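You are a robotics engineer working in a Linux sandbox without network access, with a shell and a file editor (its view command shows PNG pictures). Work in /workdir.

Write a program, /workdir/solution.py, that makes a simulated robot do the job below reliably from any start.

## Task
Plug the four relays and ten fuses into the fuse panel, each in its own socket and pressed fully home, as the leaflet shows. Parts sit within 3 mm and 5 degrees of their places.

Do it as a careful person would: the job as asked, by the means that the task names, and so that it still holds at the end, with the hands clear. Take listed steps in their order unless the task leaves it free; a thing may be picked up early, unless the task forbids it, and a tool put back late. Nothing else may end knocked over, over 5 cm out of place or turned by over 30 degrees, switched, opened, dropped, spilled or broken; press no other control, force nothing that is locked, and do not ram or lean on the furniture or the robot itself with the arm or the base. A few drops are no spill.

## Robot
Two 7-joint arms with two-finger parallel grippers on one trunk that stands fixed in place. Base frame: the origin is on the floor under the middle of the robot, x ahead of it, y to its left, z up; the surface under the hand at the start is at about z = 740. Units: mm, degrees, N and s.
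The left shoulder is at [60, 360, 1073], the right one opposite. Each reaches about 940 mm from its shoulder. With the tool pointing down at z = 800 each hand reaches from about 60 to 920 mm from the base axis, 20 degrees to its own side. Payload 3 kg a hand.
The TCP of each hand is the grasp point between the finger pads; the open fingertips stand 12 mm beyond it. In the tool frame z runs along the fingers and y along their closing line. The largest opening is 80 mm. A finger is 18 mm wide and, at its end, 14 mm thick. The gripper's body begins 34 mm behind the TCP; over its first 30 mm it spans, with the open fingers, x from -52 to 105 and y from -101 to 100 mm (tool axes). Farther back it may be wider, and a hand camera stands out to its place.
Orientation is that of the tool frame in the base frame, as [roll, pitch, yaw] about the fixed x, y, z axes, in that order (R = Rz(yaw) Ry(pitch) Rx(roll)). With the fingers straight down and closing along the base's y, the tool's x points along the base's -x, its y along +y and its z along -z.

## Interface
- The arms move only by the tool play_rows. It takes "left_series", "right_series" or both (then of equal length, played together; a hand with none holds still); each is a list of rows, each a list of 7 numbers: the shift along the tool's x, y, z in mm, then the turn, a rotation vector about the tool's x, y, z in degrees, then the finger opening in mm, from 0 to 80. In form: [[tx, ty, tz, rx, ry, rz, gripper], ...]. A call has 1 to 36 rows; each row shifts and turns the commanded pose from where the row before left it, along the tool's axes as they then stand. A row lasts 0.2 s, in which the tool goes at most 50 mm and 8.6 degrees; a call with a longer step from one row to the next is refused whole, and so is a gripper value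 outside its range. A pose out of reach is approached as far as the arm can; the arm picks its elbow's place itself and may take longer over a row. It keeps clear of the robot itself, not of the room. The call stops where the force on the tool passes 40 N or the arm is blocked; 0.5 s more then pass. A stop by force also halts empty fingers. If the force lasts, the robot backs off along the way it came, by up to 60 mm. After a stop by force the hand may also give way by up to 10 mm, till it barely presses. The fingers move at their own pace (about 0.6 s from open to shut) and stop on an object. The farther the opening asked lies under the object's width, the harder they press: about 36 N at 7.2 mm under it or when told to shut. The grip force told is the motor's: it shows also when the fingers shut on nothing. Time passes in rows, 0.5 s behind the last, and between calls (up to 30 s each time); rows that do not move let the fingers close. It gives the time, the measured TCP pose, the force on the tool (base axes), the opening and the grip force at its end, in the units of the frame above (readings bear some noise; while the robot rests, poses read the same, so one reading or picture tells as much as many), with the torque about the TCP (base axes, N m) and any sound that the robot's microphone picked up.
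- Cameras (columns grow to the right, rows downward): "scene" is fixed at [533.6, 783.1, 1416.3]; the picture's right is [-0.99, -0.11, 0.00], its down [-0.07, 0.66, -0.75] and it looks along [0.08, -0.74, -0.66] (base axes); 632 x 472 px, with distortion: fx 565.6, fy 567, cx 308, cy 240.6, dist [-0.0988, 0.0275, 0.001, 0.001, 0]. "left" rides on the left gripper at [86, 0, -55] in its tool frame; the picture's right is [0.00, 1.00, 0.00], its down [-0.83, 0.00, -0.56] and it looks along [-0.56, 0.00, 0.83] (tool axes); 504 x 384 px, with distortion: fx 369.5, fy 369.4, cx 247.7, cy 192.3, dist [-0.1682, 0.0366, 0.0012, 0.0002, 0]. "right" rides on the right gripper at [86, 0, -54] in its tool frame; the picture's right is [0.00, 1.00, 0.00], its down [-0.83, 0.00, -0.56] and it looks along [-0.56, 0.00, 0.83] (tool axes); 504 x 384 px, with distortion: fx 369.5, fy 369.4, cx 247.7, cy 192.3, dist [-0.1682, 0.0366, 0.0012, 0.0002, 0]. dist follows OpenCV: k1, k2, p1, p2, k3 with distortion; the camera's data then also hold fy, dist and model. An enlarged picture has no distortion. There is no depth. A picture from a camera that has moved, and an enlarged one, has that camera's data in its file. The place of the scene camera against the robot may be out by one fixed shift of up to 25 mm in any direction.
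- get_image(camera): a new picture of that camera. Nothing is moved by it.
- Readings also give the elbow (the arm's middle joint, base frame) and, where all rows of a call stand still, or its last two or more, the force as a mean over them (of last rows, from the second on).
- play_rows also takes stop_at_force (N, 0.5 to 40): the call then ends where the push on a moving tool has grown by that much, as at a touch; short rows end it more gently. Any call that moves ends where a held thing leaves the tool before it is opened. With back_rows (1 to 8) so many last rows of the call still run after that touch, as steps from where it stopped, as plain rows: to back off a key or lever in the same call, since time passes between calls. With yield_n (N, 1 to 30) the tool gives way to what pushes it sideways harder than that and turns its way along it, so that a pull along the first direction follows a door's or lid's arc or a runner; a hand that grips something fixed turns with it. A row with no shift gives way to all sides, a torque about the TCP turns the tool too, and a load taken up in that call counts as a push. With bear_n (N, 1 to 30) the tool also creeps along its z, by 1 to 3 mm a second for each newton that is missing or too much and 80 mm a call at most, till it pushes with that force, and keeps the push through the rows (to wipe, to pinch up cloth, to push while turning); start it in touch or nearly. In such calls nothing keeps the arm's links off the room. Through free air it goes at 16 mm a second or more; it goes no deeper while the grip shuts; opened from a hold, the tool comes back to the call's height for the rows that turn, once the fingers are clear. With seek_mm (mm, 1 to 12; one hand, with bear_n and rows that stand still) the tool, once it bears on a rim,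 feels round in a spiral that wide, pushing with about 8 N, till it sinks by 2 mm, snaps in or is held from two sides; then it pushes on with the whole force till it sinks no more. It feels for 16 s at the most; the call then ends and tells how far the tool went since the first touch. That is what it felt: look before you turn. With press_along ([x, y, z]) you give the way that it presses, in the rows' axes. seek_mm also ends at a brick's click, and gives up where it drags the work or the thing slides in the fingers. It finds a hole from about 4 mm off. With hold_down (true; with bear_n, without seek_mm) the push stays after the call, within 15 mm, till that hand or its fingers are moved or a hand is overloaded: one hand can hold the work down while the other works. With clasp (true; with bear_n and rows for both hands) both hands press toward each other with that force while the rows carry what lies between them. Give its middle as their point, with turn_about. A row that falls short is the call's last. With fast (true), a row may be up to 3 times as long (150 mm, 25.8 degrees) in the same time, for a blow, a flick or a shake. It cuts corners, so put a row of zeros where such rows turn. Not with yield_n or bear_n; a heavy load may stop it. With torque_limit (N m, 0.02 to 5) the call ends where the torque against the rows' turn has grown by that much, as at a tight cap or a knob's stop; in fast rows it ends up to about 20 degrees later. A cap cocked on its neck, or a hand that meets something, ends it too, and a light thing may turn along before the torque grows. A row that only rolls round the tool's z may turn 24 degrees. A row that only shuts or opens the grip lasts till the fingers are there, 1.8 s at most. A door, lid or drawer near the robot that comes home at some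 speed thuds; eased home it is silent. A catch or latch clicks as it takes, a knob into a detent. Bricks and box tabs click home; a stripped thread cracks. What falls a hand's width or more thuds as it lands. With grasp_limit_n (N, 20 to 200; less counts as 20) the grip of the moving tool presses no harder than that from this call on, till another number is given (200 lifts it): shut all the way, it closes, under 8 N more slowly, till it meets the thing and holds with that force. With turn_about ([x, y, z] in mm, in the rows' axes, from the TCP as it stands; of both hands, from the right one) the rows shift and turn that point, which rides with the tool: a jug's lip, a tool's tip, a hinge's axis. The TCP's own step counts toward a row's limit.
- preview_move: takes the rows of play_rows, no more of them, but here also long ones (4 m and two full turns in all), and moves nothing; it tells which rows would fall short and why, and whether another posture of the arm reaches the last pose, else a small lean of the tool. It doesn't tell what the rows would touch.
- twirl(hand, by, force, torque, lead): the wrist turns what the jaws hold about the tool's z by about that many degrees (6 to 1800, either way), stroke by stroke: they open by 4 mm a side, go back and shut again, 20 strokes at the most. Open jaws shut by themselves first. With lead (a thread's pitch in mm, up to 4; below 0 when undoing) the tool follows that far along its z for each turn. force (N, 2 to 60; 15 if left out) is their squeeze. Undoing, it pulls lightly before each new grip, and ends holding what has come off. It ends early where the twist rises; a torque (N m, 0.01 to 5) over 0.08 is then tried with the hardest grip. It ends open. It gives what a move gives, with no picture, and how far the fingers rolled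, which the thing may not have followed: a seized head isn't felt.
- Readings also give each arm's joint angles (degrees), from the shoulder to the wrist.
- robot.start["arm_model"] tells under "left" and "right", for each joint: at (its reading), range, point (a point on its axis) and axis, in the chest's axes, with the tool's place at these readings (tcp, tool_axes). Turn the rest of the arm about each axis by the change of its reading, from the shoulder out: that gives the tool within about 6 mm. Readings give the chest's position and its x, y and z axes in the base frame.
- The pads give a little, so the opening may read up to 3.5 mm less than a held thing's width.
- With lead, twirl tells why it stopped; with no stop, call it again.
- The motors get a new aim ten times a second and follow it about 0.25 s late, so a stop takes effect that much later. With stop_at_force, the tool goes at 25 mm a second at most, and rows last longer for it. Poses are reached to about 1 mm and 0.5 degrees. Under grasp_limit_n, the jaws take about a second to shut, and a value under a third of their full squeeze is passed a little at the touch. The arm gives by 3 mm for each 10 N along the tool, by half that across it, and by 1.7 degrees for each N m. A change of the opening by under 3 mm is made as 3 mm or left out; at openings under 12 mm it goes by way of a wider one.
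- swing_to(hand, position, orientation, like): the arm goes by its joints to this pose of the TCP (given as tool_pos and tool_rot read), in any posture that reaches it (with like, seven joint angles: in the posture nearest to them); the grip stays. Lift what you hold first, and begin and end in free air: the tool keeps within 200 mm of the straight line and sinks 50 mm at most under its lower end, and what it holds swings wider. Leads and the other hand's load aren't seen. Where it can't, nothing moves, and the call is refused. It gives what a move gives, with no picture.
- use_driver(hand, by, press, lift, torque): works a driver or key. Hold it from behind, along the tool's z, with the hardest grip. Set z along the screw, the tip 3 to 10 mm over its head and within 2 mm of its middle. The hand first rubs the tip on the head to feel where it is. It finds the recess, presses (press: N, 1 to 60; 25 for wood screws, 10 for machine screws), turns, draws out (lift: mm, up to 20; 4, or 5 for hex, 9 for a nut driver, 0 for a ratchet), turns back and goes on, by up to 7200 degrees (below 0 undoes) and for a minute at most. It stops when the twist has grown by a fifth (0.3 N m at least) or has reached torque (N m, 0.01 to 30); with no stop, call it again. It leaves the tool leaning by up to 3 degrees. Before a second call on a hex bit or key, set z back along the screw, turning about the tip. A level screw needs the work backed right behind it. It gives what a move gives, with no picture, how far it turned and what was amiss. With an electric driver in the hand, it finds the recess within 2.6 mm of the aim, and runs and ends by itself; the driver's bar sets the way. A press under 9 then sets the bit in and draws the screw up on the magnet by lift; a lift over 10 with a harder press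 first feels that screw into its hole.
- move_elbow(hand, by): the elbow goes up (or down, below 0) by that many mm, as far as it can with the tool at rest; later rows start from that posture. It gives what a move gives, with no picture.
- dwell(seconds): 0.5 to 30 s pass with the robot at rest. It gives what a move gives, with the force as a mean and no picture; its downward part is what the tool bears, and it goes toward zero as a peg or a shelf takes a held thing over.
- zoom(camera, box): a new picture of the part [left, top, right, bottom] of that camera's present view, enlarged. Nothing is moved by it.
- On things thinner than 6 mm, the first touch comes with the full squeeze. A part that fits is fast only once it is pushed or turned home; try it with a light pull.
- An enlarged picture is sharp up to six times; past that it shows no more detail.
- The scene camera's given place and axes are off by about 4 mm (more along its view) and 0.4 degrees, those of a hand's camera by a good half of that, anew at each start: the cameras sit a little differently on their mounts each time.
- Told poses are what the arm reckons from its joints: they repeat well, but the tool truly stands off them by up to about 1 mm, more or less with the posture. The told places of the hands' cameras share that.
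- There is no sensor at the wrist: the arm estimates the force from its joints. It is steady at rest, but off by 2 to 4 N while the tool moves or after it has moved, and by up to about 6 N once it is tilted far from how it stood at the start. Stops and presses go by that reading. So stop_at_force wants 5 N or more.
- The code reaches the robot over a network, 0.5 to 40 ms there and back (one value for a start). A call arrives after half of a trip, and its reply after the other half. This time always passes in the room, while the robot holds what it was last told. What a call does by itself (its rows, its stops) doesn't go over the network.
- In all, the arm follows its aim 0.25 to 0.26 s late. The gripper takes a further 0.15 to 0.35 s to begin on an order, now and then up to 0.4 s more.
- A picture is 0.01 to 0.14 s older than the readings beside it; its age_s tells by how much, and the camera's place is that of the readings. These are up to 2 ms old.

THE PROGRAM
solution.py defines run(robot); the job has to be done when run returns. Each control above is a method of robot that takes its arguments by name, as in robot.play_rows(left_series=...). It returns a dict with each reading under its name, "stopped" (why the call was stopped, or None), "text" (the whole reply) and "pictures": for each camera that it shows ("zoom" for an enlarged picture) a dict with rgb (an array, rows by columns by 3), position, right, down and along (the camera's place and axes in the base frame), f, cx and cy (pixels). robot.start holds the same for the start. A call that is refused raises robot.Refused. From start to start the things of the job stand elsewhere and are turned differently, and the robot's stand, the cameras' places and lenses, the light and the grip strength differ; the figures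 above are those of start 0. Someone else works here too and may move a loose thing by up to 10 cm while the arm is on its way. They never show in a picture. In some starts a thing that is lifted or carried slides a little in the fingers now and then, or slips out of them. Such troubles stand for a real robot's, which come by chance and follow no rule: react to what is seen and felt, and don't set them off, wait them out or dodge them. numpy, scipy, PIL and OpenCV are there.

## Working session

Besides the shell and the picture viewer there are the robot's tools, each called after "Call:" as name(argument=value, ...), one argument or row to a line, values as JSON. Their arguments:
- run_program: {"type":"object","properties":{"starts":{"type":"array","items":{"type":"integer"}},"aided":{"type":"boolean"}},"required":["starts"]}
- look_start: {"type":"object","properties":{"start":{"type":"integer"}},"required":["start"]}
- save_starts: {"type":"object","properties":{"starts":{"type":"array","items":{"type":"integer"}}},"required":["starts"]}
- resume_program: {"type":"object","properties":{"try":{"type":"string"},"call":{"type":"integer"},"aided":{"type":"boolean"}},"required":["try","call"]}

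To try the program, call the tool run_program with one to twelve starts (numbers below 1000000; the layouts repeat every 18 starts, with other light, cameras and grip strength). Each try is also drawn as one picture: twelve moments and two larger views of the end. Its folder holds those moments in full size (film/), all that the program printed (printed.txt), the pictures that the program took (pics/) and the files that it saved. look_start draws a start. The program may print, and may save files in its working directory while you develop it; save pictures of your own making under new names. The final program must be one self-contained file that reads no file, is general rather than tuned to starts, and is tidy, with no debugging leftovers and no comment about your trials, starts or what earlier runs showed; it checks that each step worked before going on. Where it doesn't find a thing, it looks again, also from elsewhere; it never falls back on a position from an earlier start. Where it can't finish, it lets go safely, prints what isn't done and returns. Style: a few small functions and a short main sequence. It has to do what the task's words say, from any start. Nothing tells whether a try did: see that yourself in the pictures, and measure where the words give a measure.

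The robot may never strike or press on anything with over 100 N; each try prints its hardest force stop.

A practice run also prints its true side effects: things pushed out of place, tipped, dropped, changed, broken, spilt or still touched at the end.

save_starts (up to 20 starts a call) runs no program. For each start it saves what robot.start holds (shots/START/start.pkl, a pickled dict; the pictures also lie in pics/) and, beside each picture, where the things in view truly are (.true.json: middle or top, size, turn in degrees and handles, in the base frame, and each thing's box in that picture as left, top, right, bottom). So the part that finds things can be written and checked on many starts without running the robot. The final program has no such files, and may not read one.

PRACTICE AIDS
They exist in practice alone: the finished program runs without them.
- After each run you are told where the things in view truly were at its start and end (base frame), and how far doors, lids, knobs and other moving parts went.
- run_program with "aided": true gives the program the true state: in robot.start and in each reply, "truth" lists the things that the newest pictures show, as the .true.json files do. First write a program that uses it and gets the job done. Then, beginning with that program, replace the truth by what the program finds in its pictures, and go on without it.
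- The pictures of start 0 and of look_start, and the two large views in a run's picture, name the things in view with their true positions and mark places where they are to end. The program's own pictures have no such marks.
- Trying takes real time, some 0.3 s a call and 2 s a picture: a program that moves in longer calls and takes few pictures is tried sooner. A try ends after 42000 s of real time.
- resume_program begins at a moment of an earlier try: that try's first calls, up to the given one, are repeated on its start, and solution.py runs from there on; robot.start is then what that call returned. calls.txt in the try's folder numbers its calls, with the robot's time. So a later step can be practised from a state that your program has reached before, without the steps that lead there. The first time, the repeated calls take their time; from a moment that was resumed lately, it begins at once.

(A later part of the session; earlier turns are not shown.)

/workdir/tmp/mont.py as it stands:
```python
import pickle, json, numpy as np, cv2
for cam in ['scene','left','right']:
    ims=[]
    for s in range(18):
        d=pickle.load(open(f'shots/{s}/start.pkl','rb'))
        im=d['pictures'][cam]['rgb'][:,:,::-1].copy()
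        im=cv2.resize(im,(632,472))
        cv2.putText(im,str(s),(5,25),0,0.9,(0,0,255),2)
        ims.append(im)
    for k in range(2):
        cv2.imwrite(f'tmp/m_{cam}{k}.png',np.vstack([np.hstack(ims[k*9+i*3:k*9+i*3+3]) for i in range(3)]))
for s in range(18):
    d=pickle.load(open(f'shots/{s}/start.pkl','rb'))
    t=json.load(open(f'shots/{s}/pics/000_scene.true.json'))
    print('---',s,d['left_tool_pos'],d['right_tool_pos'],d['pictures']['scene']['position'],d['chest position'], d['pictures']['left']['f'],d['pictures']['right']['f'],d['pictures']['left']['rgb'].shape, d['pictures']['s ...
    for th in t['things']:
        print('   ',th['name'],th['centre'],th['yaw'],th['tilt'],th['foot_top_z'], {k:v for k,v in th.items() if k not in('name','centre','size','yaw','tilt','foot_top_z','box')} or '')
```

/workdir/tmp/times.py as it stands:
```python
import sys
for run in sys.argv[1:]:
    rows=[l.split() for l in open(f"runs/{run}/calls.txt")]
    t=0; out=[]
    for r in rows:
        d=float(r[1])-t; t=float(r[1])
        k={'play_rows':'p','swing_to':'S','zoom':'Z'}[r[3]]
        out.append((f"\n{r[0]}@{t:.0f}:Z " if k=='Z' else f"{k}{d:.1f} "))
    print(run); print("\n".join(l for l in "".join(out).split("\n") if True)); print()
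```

```bash
cd /workdir; cmp solution.py tmp/final_v7.py && echo "v7 in place"; for d in runs/*_start*; do s=${d##*start}; if [ $((s % 18)) -eq 11 ] && [ -f $d/printed.txt ]; then echo "$d: $(grep -i -E 'green blade|undone|Not done|All relays' $d/printed.txt | tail -n 4 | tr '\n' '|' | cut -c1-220)"; fi; done; python tmp/times.py 064_start10019 | cut -c1-110 | awk -F@ '{printf "%s ; ", $0} END{print ""}' | cut -c1-7000; ls runs/064_start10019/pics | grep -c png
```

```text
v7 in place
runs/011_start11: 
runs/018_start11: green blade fuse: out of reach|green blade fuse: out of reach|green blade fuse: out of reach|green blade fuse: out of reach|
runs/019_start11: 
runs/020_start11: 
runs/021_start11: 
runs/022_start119: undone ['green maxi fuse', 'green blade fuse']|
runs/023_start137: undone []|
runs/030_start2009: undone []|
runs/033_start3017: All relays and fuses are home.|
runs/036_start7013: All relays and fuses are home.|
runs/039_start7013: All relays and fuses are home.|
runs/040_start9011: All relays and fuses are home.|
runs/051_start9011: 
runs/052_start9011: 
runs/053_start9011: 
runs/054_start9011: 
runs/064_start10019: green blade fuse: it is not found|green blade fuse: it is not found|Not done: green blade fuse|
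064_start10019 ; S2.1 S1.9  ; 3@4:Z S2.5 p1.4 p3.0 p1.4 S1.3  ; 9@14:Z S2.1  ; 11@16:Z S3.2  ; 13@19:Z  ; 14@19:Z S5.6  ; 16@24:Z S1.5  ; 18@26:Z S2.1  ; 20@28:Z S1.5  ; 22@30:Z S3.9  ; 24@34:Z S3.7 S3.6 p1.3 p3.1 p1.4 S1.2  ; 31@48:Z S2.0  ; 33@50:Z S3.1  ; 35@53:Z  ; 36@53:Z S5.6  ; 38@59:Z S2.3  ; 40@61:Z S2.9  ; 42@64:Z S1.4  ; 44@65:Z S3.3  ; 46@68:Z S3.7  ; 48@72:Z S2.3  ; 50@74:Z S2.8  ; 52@77:Z S1.4  ; 54@79:Z S3.3  ; 56@82:Z S3.1 S2.8  ; 59@88:Z S2.3  ; 61@90:Z S2.9  ; 63@93:Z S1.7  ; 65@95:Z S3.8  ; 67@99:Z S16.2  ; 69@115:Z S2.5  ; 71@118:Z S8.1  ; 73@126:Z S3.3  ; 75@129:Z S4.7  ; 77@134:Z S3.6  ; 79@137:Z S8.9  ; 81@146:Z S4.4  ; 83@151:Z S8.2  ; 85@159:Z S2.2  ; 87@161:Z S6.1  ; 89@167:Z S2.6  ; 91@170:Z S6.0  ; 93@176:Z S3.5  ; 95@179:Z S6.6  ; 97@186:Z S3.6  ; 99@190:Z S5.4  ; 101@195:Z S3.5  ; 103@198:Z S16.4  ; 105@215:Z S2.7  ; 107@218:Z S9.6 S3.8  ; 110@231:Z S3.0  ; 112@234:Z S7.2  ; 114@241:Z S2.8  ; 116@244:Z S13.9 S2.6  ; 119@260:Z S2.9  ; 121@263:Z S8.3  ; 123@272:Z S3.4  ; 125@275:Z S10.4 S1.0 p1.8  ; 129@288:Z p3.0 p1.0 p1.1 p1.3 S1.1 S2.1 p1.7 p2.0 p1.1 p1.1 S2.3  ; 141@306:Z S4.4 S4.3 S1.0 p1.2  ; 146@317:Z p2.9 p0.9 p1.1 p1.3 S1.4 p7.1 p1.5 p1.8  ; 155@335:Z p1.6 p0.7 p0.7 p0.7 p0.8 p0.7 p0.7 p0.7 p0.7 p0.7 p0.7 p0.7 p0.7 p0.8 p0.7 p0.7 p0.7 p0.7 p0.7 p1.5  ; 181@363:Z p3.8 p0.9 p1.1 p1.3 S1.2 S1.6 p1.8 p1.5 p1.1 p1.1 S2.4  ; 193@381:Z S5.9 S2.6 S2.2 p1.1  ; 198@393:Z p3.1 p0.9 p1.1 p1.3 S4.3 S1.1 p1.5 p2.2  ; 207@408:Z p1.5 p0.8 p0.7 p0.7 p0.7 p0.7 p0.7 p0.7 p0.7 p0.7 p0.8 p0.7 p0.7 p0.7 p0.7 p0.7 p0.7 p0.7 p0.8 p0.7  ; 234@438:Z p2.9 p1.1 p1.1 p1.4 S5.0 S1.3 p1.7 p2.0 p1.4 p1.1 S2.7  ; 246@460:Z S6.3 S3.1 S2.2 p1.2  ; 251@473:Z p3.1 p0.9 p1.1 p1.3 S4.4 S1.0 p1.5 p2.2  ; 260@488:Z p1.6 p0.7 p0.8 p0.7 p0.7 p0.7 p0.7 p0.7 p0.7 p0.7 p0.8 p0.7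 p0.7 p0.7 p0.7 p0.7 p0.7 p0.7 p0.7 p0.7  ; 287@519:Z p3.1 p0.9 p0.9 p1.3 S1.7 S1.7 p1.7 p1.7 p1.1 p1.1 S2.5  ; 299@537:Z S7.7 S2.5 S2.3 p1.2  ; 304@551:Z p3.1 p1.1 p1.1 p1.3 S4.2 S1.1 p1.5 p1.9  ; 313@566:Z p1.6 p0.7 p0.7 p0.7 p0.7 p0.7 p0.9 p0.7 p0.7 p0.7 p0.7 p0.7 p0.7 p0.7 p0.7 p0.8 p0.7 p0.7 p0.7 p1.5  ; 338@591:Z S5.2 S3.4 p1.2  ; 342@601:Z p2.8 p1.6 p1.1 p1.5 S4.2 S1.4 p1.7 p1.8 p1.1 p1.1 S2.3 S3.8 S1.2 p1.2  ; 357@628:Z p2.9 p1.3 p0.7 p1.1 p1.3 S4.2 S1.1 p1.5 p2.0  ; 367@644:Z p1.5 p0.7 p0.8 p0.7 p0.7 p0.7 p0.7 p0.7 p0.7 p0.7 p0.7 p0.8 p0.7 p0.7 p0.7 p0.7 p0.7 p0.7 p0.7 p0.7  ; 394@670:Z p3.1 p1.1 p1.0 p1.3 S1.2 S3.8 p1.7 p1.8 p1.3 p1.1 S2.0 S3.5 p0.7  ; 408@694:Z p3.0 p1.3 p0.7 p1.2 p1.3 S4.0 S1.0 p1.6 p2.0  ; 418@710:Z p1.7 p0.7 p0.7 p0.8 p0.7 p0.7 p0.7 p0.7 p0.7 p0.7 p0.7 p0.7 p0.7 p0.7 p0.8 p0.7 p0.7 p0.7 p1.3 p1.1  ; 450@760:Z S2.5 S2.8  ; 453@765:Z S7.2  ; 455@772:Z S2.8  ; 457@775:Z S6.6  ; 459@782:Z S1.6 S2.9  ; 462@786:Z p23.3 S3.9 S1.1 p2.2 p1.7 p7.1 p0.9 S2.2  ; 471@829:Z S3.8  ; 473@833:Z p30.0 S1.9 p2.2 p1.8 p7.3 p0.9 S1.9 S2.4  ; 482@881:Z S2.8  ; 484@884:Z p23.8 S2.1 p2.1 p2.0 p7.1 p0.9 S2.2  ; 492@924:Z S3.0  ; 494@927:Z S8.2 p1.2  ; 497@936:Z p3.1 p1.6 p1.1 p1.3 S1.9 S4.4 p1.7 p1.6 p1.3 p1.1 S2.4 S3.6 p1.2  ; 511@963:Z p2.9 p1.3 p0.7 p1.2 p1.3 S1.2 S2.4 S2.3 S0.9 p1.5 p1.8  ; 523@980:Z p1.5 p0.7 p0.7 p0.7 p0.7 p0.7 p0.8 p0.7 p0.7 p0.7 p0.7 p0.7 p0.7 p0.7 p0.7 p0.7 p0.7 p0.8 p1.3 p1.1  ; 547@1002:Z p3.1 p1.3 p0.7 p1.1 p1.3 S1.2 S3.2 p1.7 p1.9 p1.1 p1.1 S4.2 S2.5 S2.4 p1.2  ; 563@1030:Z p3.1 p1.7 p1.1 p1.3 S1.4 S3.8 S1.0 p1.5 p1.9  ; 573@1046:Z p1.6 p0.7 p0.7 p0.7 p0.7 p0.8 p0.7 p0.7 p0.7 p0.7 p0.7 p0.7 p0.7 p0.7 p0.7 p0.8 p0.7 p0.7 p0.7 p0.7 ; 599@1072:Z S4.5 S2.6 p0.9  ; 603@1080:Z p3.0 p1.4 p0.7 p1.1 p1.3 S1.1 S2.2 p1.7 p2.1 p1.3 p1.1 S2.0 S3.7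 p0.9  ; 618@1104:Z p3.1 p1.3 p0.7 p1.1 p1.3 S1.4 S2.2 S2.3 S1.0 p1.5 p1.9  ; 630@1121:Z p1.6 p0.9 p0.7 p0.7 p0.7 p0.7 p0.7 p0.7 p0.7 p0.8 p0.7 p0.7 p0.7 p0.7 p0.7 p0.7 p1.5 p1.1 p1.2 S2.6 ; 653@1144:Z p3.0 p1.3 p0.8 p0.9 p1.4 S1.4 S4.5 p1.8 p1.7 p1.5 p1.1 S1.7 S3.6 p1.1  ; 668@1170:Z p3.1 p1.9 p1.1 p1.3 S1.3 S2.3 S2.3 S0.9 p1.5 p1.9  ; 679@1187:Z p1.8 p0.7 p0.7 p0.7 p0.7 p0.7 p0.7 p0.7 p0.8 p0.7 p0.7 p0.7 p0.7 p0.7 p0.7 p0.7 p1.6 p1.1 p1.1 p13. ; 707@1236:Z S3.5  ; 709@1239:Z S14.4  ; 711@1254:Z S2.7  ; 713@1256:Z S15.1  ; 715@1271:Z S1.7  ; 717@1273:Z S2.3  ; 719@1275:Z S2.5  ; 721@1278:Z S3.8  ; 723@1282:Z S4.3 S2.6  ; 726@1288:Z S2.4  ; 728@1291:Z S2.2  ; 730@1293:Z S1.4  ; 732@1294:Z S3.4  ; 734@1298:Z S19.4  ; 736@1317:Z S2.8  ; 738@1320:Z S31.7  ; 740@1352:Z S2.5  ; 742@1354:Z S2.6  ; 744@1357:Z S3.4  ; 746@1360:Z S3.4  ; 748@1364:Z S4.0  ; 750@1368:Z S2.1  ; 752@1370:Z S2.7 S3.3  ; 755@1376:Z S3.2  ; 757@1379:Z S3.3  ; 759@1383:Z S3.8  ; 761@1386:Z S3.1  ; 763@1390:Z S2.7  ; 765@1392:Z S1.8  ; 767@1394:Z S32.0 p1.5  ; 770@1428:Z p3.1 p1.3 p0.7 p0.9 p1.3 S1.3 S3.3 p1.7 p1.5 p1.1 p1.1 S1.7 S3.7 p1.1  ; 785@1451:Z p3.0 p1.3 p0.7 p1.1 p1.3 S1.3 S2.3 S2.3 S0.9 p1.5 p2.0  ; 797@1469:Z p1.7 p0.7 p0.7 p0.7 p0.7 p0.7 p0.7 p0.8 p0.7 p0.7 p0.7 p0.7 p0.7 p0.7 p0.7 p1.3 p1.2 p1.1 p8.1 S1.1 ; 825@1510:Z S3.5  ; 827@1514:Z S6.0 p1.1  ; 830@1521:Z p3.1 p1.7 p0.9 p1.3 S1.9 S1.4 p1.7 p1.8 p1.4 p1.1 S2.1 S3.7 p1.1  ; 844@1544:Z p2.9 p1.3 p0.7 p1.1 p1.3 S4.1 S1.0 p1.5 p1.8  ; 854@1560:Z p1.7 p0.7 p0.7 p0.7 p0.7 p0.8 p0.7 p0.7 p0.7 p0.7 p0.7 p0.7 p0.7 p0.7 p0.7 p0.7 p1.4 p1.4 p1.1 S2.6 ; 877@1582:Z p3.0 p1.3 p0.8 p1.1 p1.3 S5.0 S1.0 p1.7 p2.1 p1.4 p1.1 S2.4 S3.7 p0.9  ; 892@1608:Z p3.1 p1.3 p0.7 p1.1 p1.3 S4.1 S1.0 p1.5 p1.8  ; 902@1624:Z p1.6 p0.7 p0.9 p0.7 p0.7 p0.8 p0.7 p0.7 p0.7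 p0.7 p0.7 p0.7 p0.7 p0.7 p0.8 p1.3 p1.3 p1.1 S2.8 S3.1 ; 923@1646:Z S2.7  ; 925@1648:Z S1.6  ; 927@1650:Z S2.7  ; 929@1653:Z S2.2  ; 931@1655:Z S4.0  ; 933@1659:Z S3.0 S2.2  ; 936@1664:Z S2.3  ; 938@1667:Z S2.7  ; 940@1669:Z S1.7  ; 942@1671:Z S3.9  ; 944@1675:Z S33.8  ; 946@1709:Z S2.2  ; 948@1711:Z S3.3  ; 950@1714:Z S3.7  ; 952@1718:Z S2.9  ; 954@1721:Z S2.6  ; 956@1724:Z S1.6  ; 958@1725:Z S2.7 S2.4  ; 961@1730:Z S2.4  ; 963@1733:Z S2.6  ; 965@1735:Z S3.3  ; 967@1738:Z S3.3  ; 969@1742:Z S3.8  ; 971@1746:Z S1.8  ; 973@1747:Z S31.8  ; 975@1779:Z S3.7 S0.8  ;  ; 
175
```

View /workdir/runs/064_start10019/film.png

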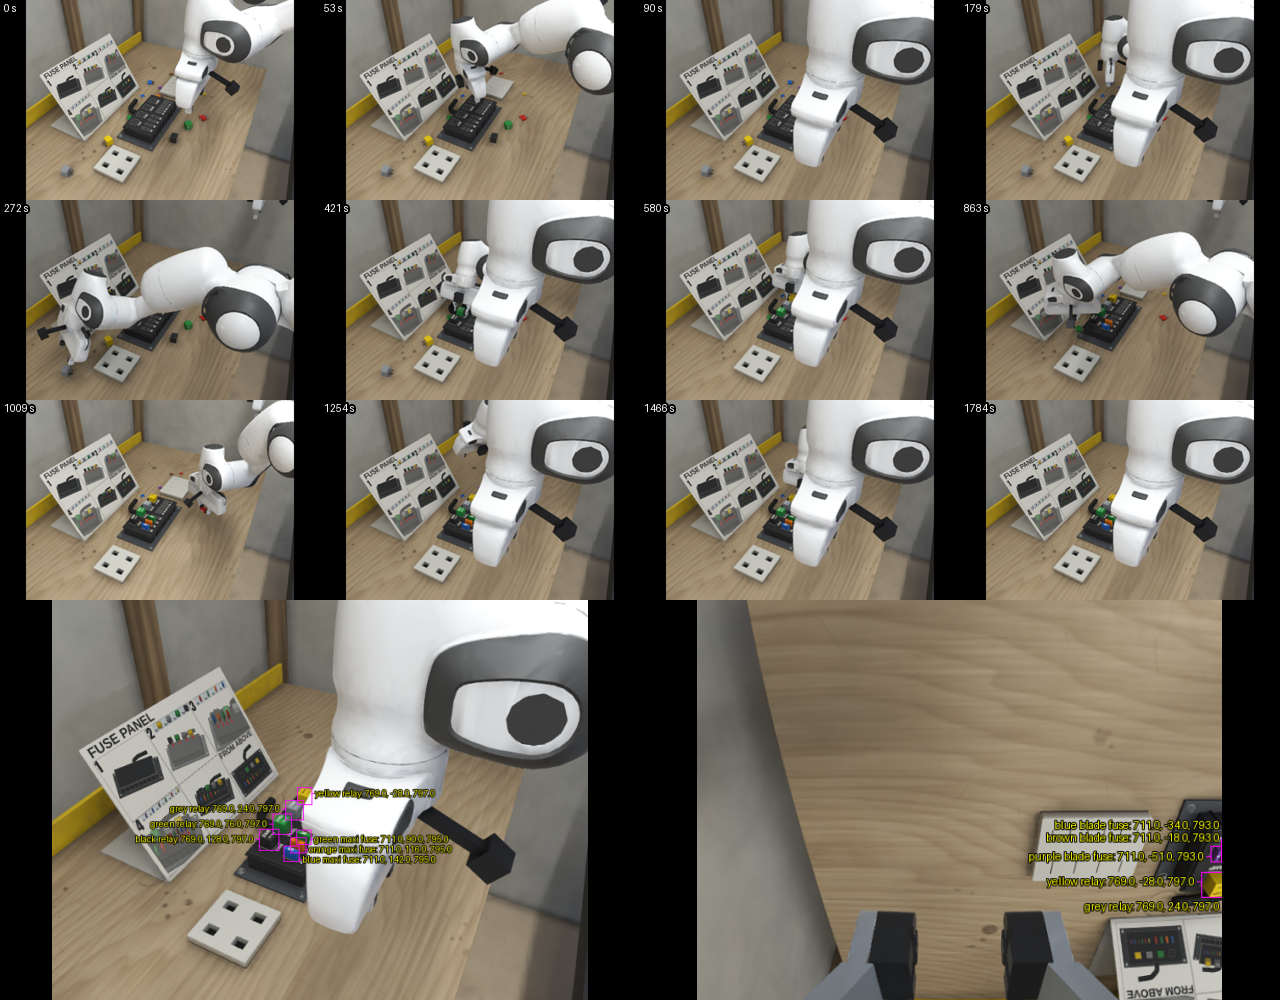

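```bash
cd /workdir && sed -n 696,714p runs/064_start10019/calls.txt | tr '\n' ';'; echo; ls runs/064_start10019/pics | grep png | tr '\n' ' ' | cut -c1-3000; cat mont.py
```

```text
696 1201.1 s play_rows;697 1202.2 s play_rows;698 1203.3 s play_rows;699 1217.2 s play_rows;700 1220.2 s swing_to;701 1221.5 s swing_to;702 1223.6 s play_rows;703 1225.3 s play_rows;704 1232.6 s play_rows;705 1233.5 s play_rows;706 1235.6 s swing_to;707 1235.6 s zoom;708 1239.1 s swing_to;709 1239.1 s zoom;710 1253.5 s swing_to;711 1253.5 s zoom;712 1256.2 s swing_to;713 1256.2 s zoom;714 1271.3 s swing_to;
000_left.png 000_right.png 000_scene.png 003_zoom.png 011_zoom.png 013_zoom.png 016_zoom.png 017_zoom.png 020_zoom.png 022_zoom.png 024_zoom.png 027_zoom.png 029_zoom.png 038_zoom.png 040_zoom.png 043_zoom.png 044_zoom.png 047_zoom.png 049_zoom.png 052_zoom.png 054_zoom.png 056_zoom.png 059_zoom.png 061_zoom.png 064_zoom.png 066_zoom.png 068_zoom.png 072_zoom.png 075_zoom.png 077_zoom.png 079_zoom.png 082_zoom.png 085_zoom.png 087_zoom.png 090_zoom.png 092_zoom.png 095_zoom.png 097_zoom.png 1000_zoom.png 1002_zoom.png 1004_zoom.png 1006_zoom.png 1008_zoom.png 100_zoom.png 1011_zoom.png 1013_zoom.png 1015_zoom.png 1017_zoom.png 1019_zoom.png 1021_zoom.png 1024_zoom.png 1026_zoom.png 1028_zoom.png 102_zoom.png 1030_zoom.png 1032_zoom.png 1034_zoom.png 1036_zoom.png 1038_zoom.png 105_zoom.png 107_zoom.png 109_zoom.png 112_zoom.png 114_zoom.png 117_zoom.png 119_zoom.png 122_zoom.png 124_zoom.png 126_zoom.png 129_zoom.png 131_zoom.png 135_zoom.png 137_zoom.png 140_zoom.png 142_zoom.png 146_zoom.png 148_zoom.png 151_zoom.png 153_zoom.png 158_zoom.png 171_zoom.png 176_zoom.png 187_zoom.png 215_zoom.png 228_zoom.png 233_zoom.png 243_zoom.png 271_zoom.png 284_zoom.png 290_zoom.png 299_zoom.png 327_zoom.png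 340_zoom.png 346_zoom.png 355_zoom.png 381_zoom.png 385_zoom.png 401_zoom.png 411_zoom.png 439_zoom.png 454_zoom.png 464_zoom.png 498_zoom.png 501_zoom.png 503_zoom.png 505_zoom.png 507_zoom.png 510_zoom.png 520_zoom.png 522_zoom.png 532_zoom.png 534_zoom.png 543_zoom.png 545_zoom.png 548_zoom.png 563_zoom.png 575_zoom.png 599_zoom.png 616_zoom.png 626_zoom.png 653_zoom.png 657_zoom.png 672_zoom.png 685_zoom.png 708_zoom.png 723_zoom.png 735_zoom.png 763_zoom.png 765_zoom.png 768_zoom.png 770_zoom.png 772_zoom.png 774_zoom.png 776_zoom.png 778_zoom.png 780_zoom.png 783_zoom.png 785_zoom.png 787_zoom.png 789_zoom.png 791_zoom.png 793_zoom.png 796_zoom.png 798_zoom.png 800_zoom.png 802_zoom.png 804_zoom.png 806_zoom.png 808_zoom.png 810_zoom.png 813_zoom.png 815_zoom.png 817_zoom.png 819_zoom.png 821_zoom.png 824_zoom.png 826_zoom.png 829_zoom.png 844_zoom.png 857_zoom.png 885_zoom.png 887_zoom.png 890_zoom.png 905_zoom.png 915_zoom.png 938_zoom.png 953_zoom.png 964_zoom.png 985_zoom.png 987_zoom.png 989_zoom.png 991_zoom.png 993_zoom.png 995_zoom.png 998_zoom.png 
import sys,cv2,numpy as np
# usage: mont.py out ncols [WxH] files...
out=sys.argv[1]; nc=int(sys.argv[2]); fs=sys.argv[3:]; W,H=504,384
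if 'x' in fs[0] and fs[0].replace('x','').isdigit(): W,H=map(int,fs[0].split('x')); fs=fs[1:]
ims=[]
for f in fs:
    im=cv2.imread(f); s=min(W/im.shape[1],H/im.shape[0]); im=cv2.resize(im,None,fx=s,fy=s,interpolation=cv2.INTER_AREA)
    c=np.zeros((H,W,3),np.uint8); c[:im.shape[0],:im.shape[1]]=im[:H,:W]
    cv2.putText(c,f.split('/')[-1][:-4],(3,14),0,0.5,(0,0,255),1); ims.append(c)
while len(ims)%nc: ims.append(np.zeros((H,W,3),np.uint8))
cv2.imwrite(out,np.vstack([np.hstack(ims[i:i+nc]) for i in range(0,len(ims),nc)]))
```

```bash
cd /workdir && P=runs/064_start10019/pics; python mont.py tmp/v.png 4 400x305 $(for n in 763 765 768 770 776 780 789 791 793 796 798 802 804 806 817 819; do echo $P/${n}_zoom.png; done)
```

```text
(no output)
```

View /workdir/tmp/v.png

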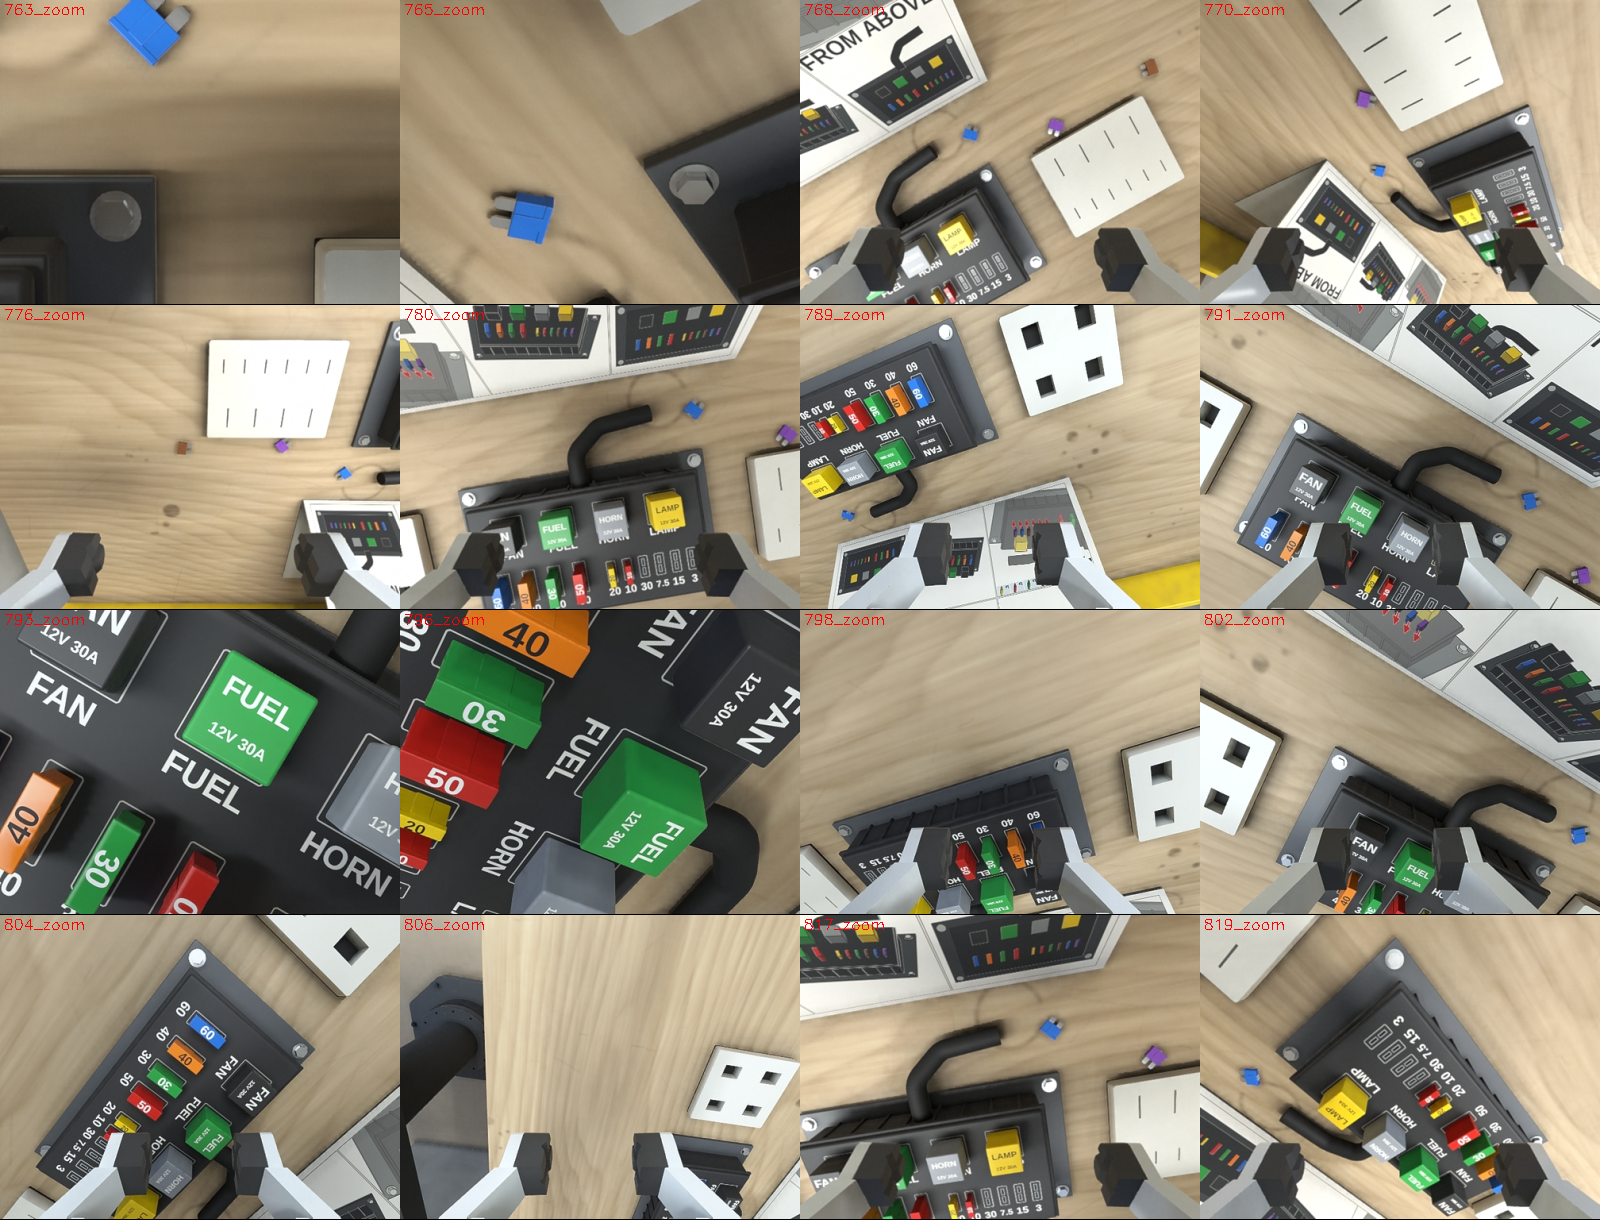

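```bash
cd /workdir && cmp solution.py tmp/final_v7.py && echo same && ls && ls start0/pics && ls -d */064* 2>/dev/null | head -20
```

```text
same
__pycache__
build.sh
dev.py
final.sh
lib0.py
mont.py
pics
runs
shots
solution.py
src
start0
tmp
000_left.json
000_left.png
000_right.json
000_right.png
000_scene.json
000_scene.png
runs/064_start10017
runs/064_start10018
runs/064_start10019
runs/064_start10020
runs/064_start10021
runs/064_start10022
runs/064_start10023
runs/064_start10024
runs/064_start10025
```

View /workdir/start0/pics/000_scene.png

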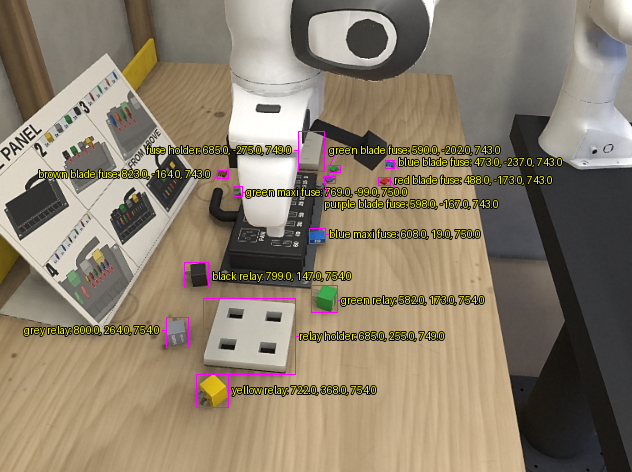

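```bash
cd /workdir && ls tmp | head -100; ls pics | head; ls runs | head -30; grep -n -i "leaflet" solution.py | head -20
```

```text
ba.py
ba8.pkl
core.py
data.py
e60.py
final.py
final_v1.py
final_v2.py
final_v3.py
final_v4.py
final_v5.py
final_v7.py
ik.py
lint.py
loc2.pkl
m_left0.png
m_left1.png
m_right0.png
m_right1.png
m_scene0.png
m_scene1.png
mont.py
notes.py
o2.py
o27.txt
o3.py
ortho.py
poses.pkl
resume_test.py
s0.png
s1.png
s10.png
s11.png
s12.png
s13.png
s14.png
s15.png
s16.png
s17.png
s18.png
s19.png
s2.png
s20.py
s21.py
s22.py
s23.py
s24.py
s25.py
s3.png
s4.png
s5.png
s6.png
s7.png
s8.png
s9.png
sights.pkl
sights0.pkl
solution_030_debug.py
src_022
src_023
src_024
src_030
src_v2
src_v3
src_v4
src_v5
src_v7
sub.py
t1.py
t10.py
t11.py
t11_new.txt
t12.py
t13.py
t14.py
t15.py
t16.py
t17.py
t18.py
t2.py
t20.py
t21.py
t22.py
t23.py
t24.py
t25.py
t26.py
t27.py
t28.py
t29.py
t3.py
t30.py
t31.py
t32.py
t33.py
t34.py
t35.py
t36.py
t37.py
t38.py
002_start1
003_start0
004_start0
005_start8
006_start8
008_start10
009_start0
009_start3
010_start1
010_start2
010_start4
010_start5
010_start6
010_start7
010_start8
010_start9
011_start10
011_start11
011_start12
011_start13
011_start14
011_start15
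011_start16
011_start17
011_start8
011_start9
012_start10
012_start13
012_start16
012_start17
1:"""Plug the four relays and ten fuses into the fuse panel, in the order of the leaflet.
181:LEAFLET = [Box(shift(69, 0, 131) @ turn(y=26.8), np.array([4.0, 218, 150])), box((0, 193), (-218, 218), (0, 4))]
182:LEAFLET_ZONE = [Box(shift(140, 0, -PANEL_HEIGHT) @ LEAFLET[0].pose, np.array([4.0, 400, 150]))]
257:# The leaflet's steps 2, 3 and 4, each from left to right.
1250:    """The boxes of the leaflet, found by the white margin along its foot, and of the two holders."""
1253:    leaflet = placed(foot @ shift(-2), LEAFLET)
1254:    tries = [find_holders(views, panel, order, leaflet) for order in itertools.permutations(HOLDERS)]
1257:        raise Trouble("the leaflet or a holder is not seen")
1368:    """Look over the table ahead for the panel's rough pose; keep off all that the leaflet behind it may take up."""
1376:            bench.place(panel, placed(panel, LEAFLET_ZONE))
1406:    bench.place(panel, placed(panel, LEAFLET_ZONE))
```

```bash
cd /workdir && ls tmp | tail -n +101; ls runs/002_start1 runs/002_start1/pics runs/003_start0/pics | head -80; sed -n 245,285p solution.py
```

```text
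t39.py
t4.py
t40.py
t41.py
t5.py
t50.py
t51.py
t52.py
t53.py
t54.py
t55.py
t56.py
t57.py
t58.py
t6.py
t60.py
t61.py
t62.py
t63.py
t64.py
t7.py
t8.py
t9.py
times.py
truths.pkl
v.png
v2.png
v9019.png
runs/002_start1:
pics

runs/002_start1/pics:
000_left.json
000_left.png
000_right.json
000_right.png
000_scene.json
000_scene.png

runs/003_start0/pics:
000_left.json
000_left.png
000_right.json
000_right.png
000_scene.json
000_scene.png
003_right.json
003_right.png
004_zoom.json
004_zoom.png
005_zoom.json
005_zoom.png
006_zoom.json
006_zoom.png
007_zoom.json
007_zoom.png
010_right.json
010_right.png
011_zoom.json
011_zoom.png
012_zoom.json
012_zoom.png
013_zoom.json
013_zoom.png
014_zoom.json
014_zoom.png
015_zoom.json
015_zoom.png
016_zoom.json
016_zoom.png

class Part:
    """A relay or fuse, with its socket's pose in the panel frame."""

    def __init__(self, colour, kind, shape, socket):
        self.name, self.colour, self.shape, self.socket = f"{colour} {kind}", colour, shape, socket


def socket_row(kind, shape, colours, x, y, pitch):
    return [Part(colour, kind, shape, shift(x, y - k * pitch)) for k, colour in enumerate(colours.split())]


# The leaflet's steps 2, 3 and 4, each from left to right.
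STEPS = [socket_row("relay", RELAY, "black green grey yellow", 34, 78, 52),
         socket_row("maxi fuse", MAXI, "blue orange green red", -24, 92, 26),
         socket_row("blade fuse", BLADE, "yellow red green brown blue purple", -24, -18, 16.5)]
PARTS = sum(STEPS, [])


def socket_frames():
    """Points along the white frames printed round the sockets, and the lines' directions."""
    points, ways = [], []
    for part, side in itertools.product(PARTS, (-1, 1)):
        x, y = part.shape.width / 2 + 1.8, part.shape.thickness / 2 + 1.8
        along_x = [(t, side * y, 0) for t in np.linspace(2 - x, x - 2, 9)]
        along_y = [(side * x, t, 0) for t in np.linspace(2 - y, y - 2, int(y / 2) + 2)]
        points += list(apply(part.socket, along_x + along_y))
        ways += [(1, 0, 0)] * len(along_x) + [(0, 1, 0)] * len(along_y)
    return np.array(points), np.array(ways, float)


PRINT, PRINT_WAYS = socket_frames()


def finger_boxes(opening):
    """The fingers as the hand's camera sees them, in the tool frame."""
    w = opening / 2
    return [box((-x, x), sorted((s * (w + a), s * (w + b))), z) for s in (-1, 1)
            for x, a, b, z in ((9.5, -0.5, 15, (-7, 12.5)), (11.5, 6, 29, (-40, -6)))]
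```

```bash
cd /workdir && python mont.py tmp/v.png 4 504x384 runs/003_start0/pics/003_right.png runs/003_start0/pics/00[4-7]_zoom.png runs/003_start0/pics/010_right.png runs/003_start0/pics/01[1-6]_zoom.png
```

```text
(no output)
```

View /workdir/tmp/v.png

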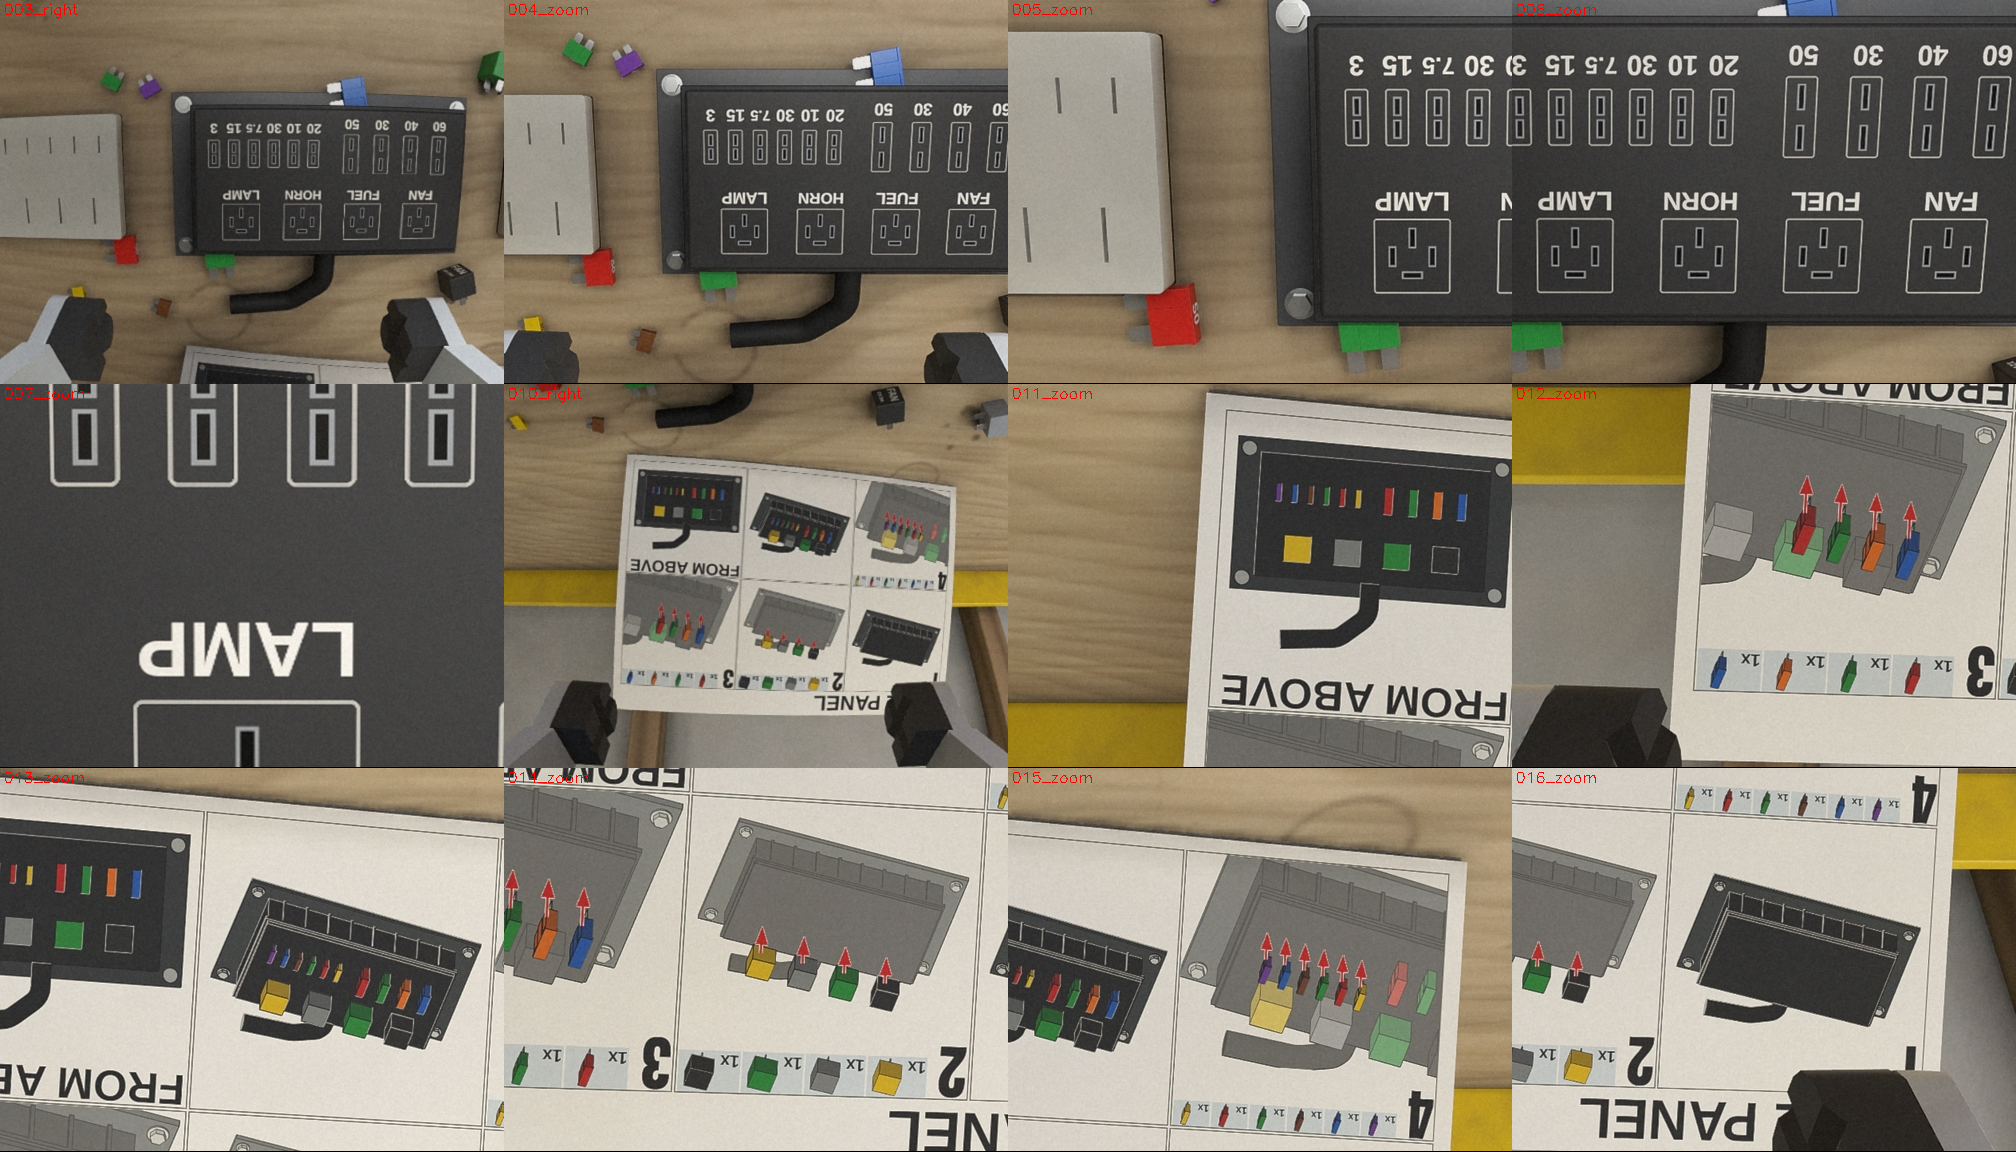

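```bash
cd /workdir && ls runs/064_start10019 runs/064_start10019/film; cat runs/064_start10019/printed.txt; sed -n 680,740p runs/064_start10019/calls.txt | cut -c1-220; wc -l runs/064_start10019/calls.txt
```

```text
runs/064_start10019:
calls.txt
film
film.png
pics
printed.txt
solution.py

runs/064_start10019/film:
00_0s.png
01_53s.png
02_90s.png
03_179s.png
04_272s.png
05_421s.png
06_580s.png
07_863s.png
08_1009s.png
09_1254s.png
10_1466s.png
11_1784s.png
green blade fuse: it is not found
green blade fuse: it is not found
Not done: green blade fuse
680 1188.9 s play_rows
681 1189.6 s play_rows
682 1190.3 s play_rows
683 1191.0 s play_rows
684 1191.7 s play_rows
685 1192.4 s play_rows
686 1193.1 s play_rows
687 1193.8 s play_rows
688 1194.6 s play_rows
689 1195.3 s play_rows
690 1196.0 s play_rows
691 1196.7 s play_rows
692 1197.4 s play_rows
693 1198.1 s play_rows
694 1198.8 s play_rows
695 1199.5 s play_rows
696 1201.1 s play_rows
697 1202.2 s play_rows
698 1203.3 s play_rows
699 1217.2 s play_rows
700 1220.2 s swing_to
701 1221.5 s swing_to
702 1223.6 s play_rows
703 1225.3 s play_rows
704 1232.6 s play_rows
705 1233.5 s play_rows
706 1235.6 s swing_to
707 1235.6 s zoom
708 1239.1 s swing_to
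709 1239.1 s zoom
710 1253.5 s swing_to
711 1253.5 s zoom
712 1256.2 s swing_to
713 1256.2 s zoom
714 1271.3 s swing_to
715 1271.3 s zoom
716 1273.0 s swing_to
717 1273.0 s zoom
718 1275.3 s swing_to
719 1275.3 s zoom
720 1277.8 s swing_to
721 1277.8 s zoom
722 1281.6 s swing_to
723 1281.6 s zoom
724 1285.9 s swing_to
725 1288.5 s swing_to
726 1288.5 s zoom
727 1290.9 s swing_to
728 1290.9 s zoom
729 1293.1 s swing_to
730 1293.1 s zoom
731 1294.5 s swing_to
732 1294.5 s zoom
733 1297.9 s swing_to
734 1297.9 s zoom
735 1317.3 s swing_to
736 1317.3 s zoom
737 1320.1 s swing_to
738 1320.1 s zoom
739 1351.8 s swing_to
740 1351.9 s zoom
977 runs/064_start10019/calls.txt
```

```bash
cd /workdir && ls src && wc -l src/* && cat tmp/resume_test.py | cut -c1-200 | tail -60
```

```text
a_geo.py
b_things.py
c_see.py
d_locate.py
f_arm.py
g_plan.py
h_bench.py
i_find.py
j_job.py
x_aided.py
x_cal.py
x_collect.py
x_comp.py
x_full.py
x_stick.py
   165 src/a_geo.py
   118 src/b_things.py
   279 src/c_see.py
   115 src/d_locate.py
   209 src/f_arm.py
   215 src/g_plan.py
    69 src/h_bench.py
   262 src/i_find.py
   342 src/j_job.py
    66 src/x_aided.py
    29 src/x_cal.py
    60 src/x_collect.py
    24 src/x_comp.py
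    26 src/x_full.py
    20 src/x_stick.py
  1999 total
        except MISHAPS as trouble:
            print(f"{part.name}: {trouble}; trying again")
            troubles, lost = troubles + 1, True
            attempt(recover, bench, part)


def review(bench):
    """Look at the panel: a part that doesn't show in its socket is not home after all."""
    arm = bench.arm_for(bench.panel[:3, 3])
    arm.view_from_above(bench.panel[:3, 3], 340, bench.boxes(), (0, -30, 30), 24)
    view = arm.look(bench.panel[:3, 3], 260)
    for part in [part for part in PARTS if part.name in bench.home]:
        colour = tint(part, bench.poses[part.name], [view], bench.boxes(part))
        if colour is not None and colour < 0.15:
            print(f"{part.name}: it is not in its socket")
            bench.home.remove(part.name)
            del bench.poses[part.name]


def attempt(action, *arguments):
    """Try an action up to three times; True where it worked."""
    for _ in range(3):
        try:
            action(*arguments)
            return True
        except MISHAPS as trouble:
            print(trouble)
    return False


def complete(bench, parts):
    """Get these parts home and check them by sight, going once more over any that are not."""
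    for _ in range(2):
        for part in parts:
            fit_in(bench, part)
        attempt(review, bench)
        if all(part.name in bench.home for part in parts):
            return


START = {'stopped': None, 'time': 0.0, 'left_tool_pos': [518.7, 141.6, 1045.2], 'left_tool_rot': [180.0, 0.0, -179.9], 'left_contact_force': [0.0, 0.0, 0.0], 'left_wrist_torque': [0.0, 0.0, 0.0], 'lef
class Proxy:
    def __init__(self, robot): self.real, self.start = robot, START
    def __getattr__(self, name): return getattr(self.real, name)

def run(robot):
    for hand in ("left", "right"): START["pictures"][hand]["rgb"] = np.zeros((384, 504, 3))
    bench = Bench(Proxy(robot))
    for arm in bench.arms:
        arm.read(robot.start); arm.aim = arm.pose
    global plan_drag
    inner = plan_drag
    def plan_drag(arms, shape, pose, boxes, shunned):
        found = inner(arms, shape, pose, boxes, shunned)
        print("drag from", apply(pose, shape.middle).round(1), "opening", found[1], "lean", np.degrees(np.arccos(-found[2][2, 2])).round(), "way", found[3].round())
        return found
    attempt(take_stock, bench)
    fit_in(bench, PARTS[0])
    bench.park()
    print(bench.home)
```

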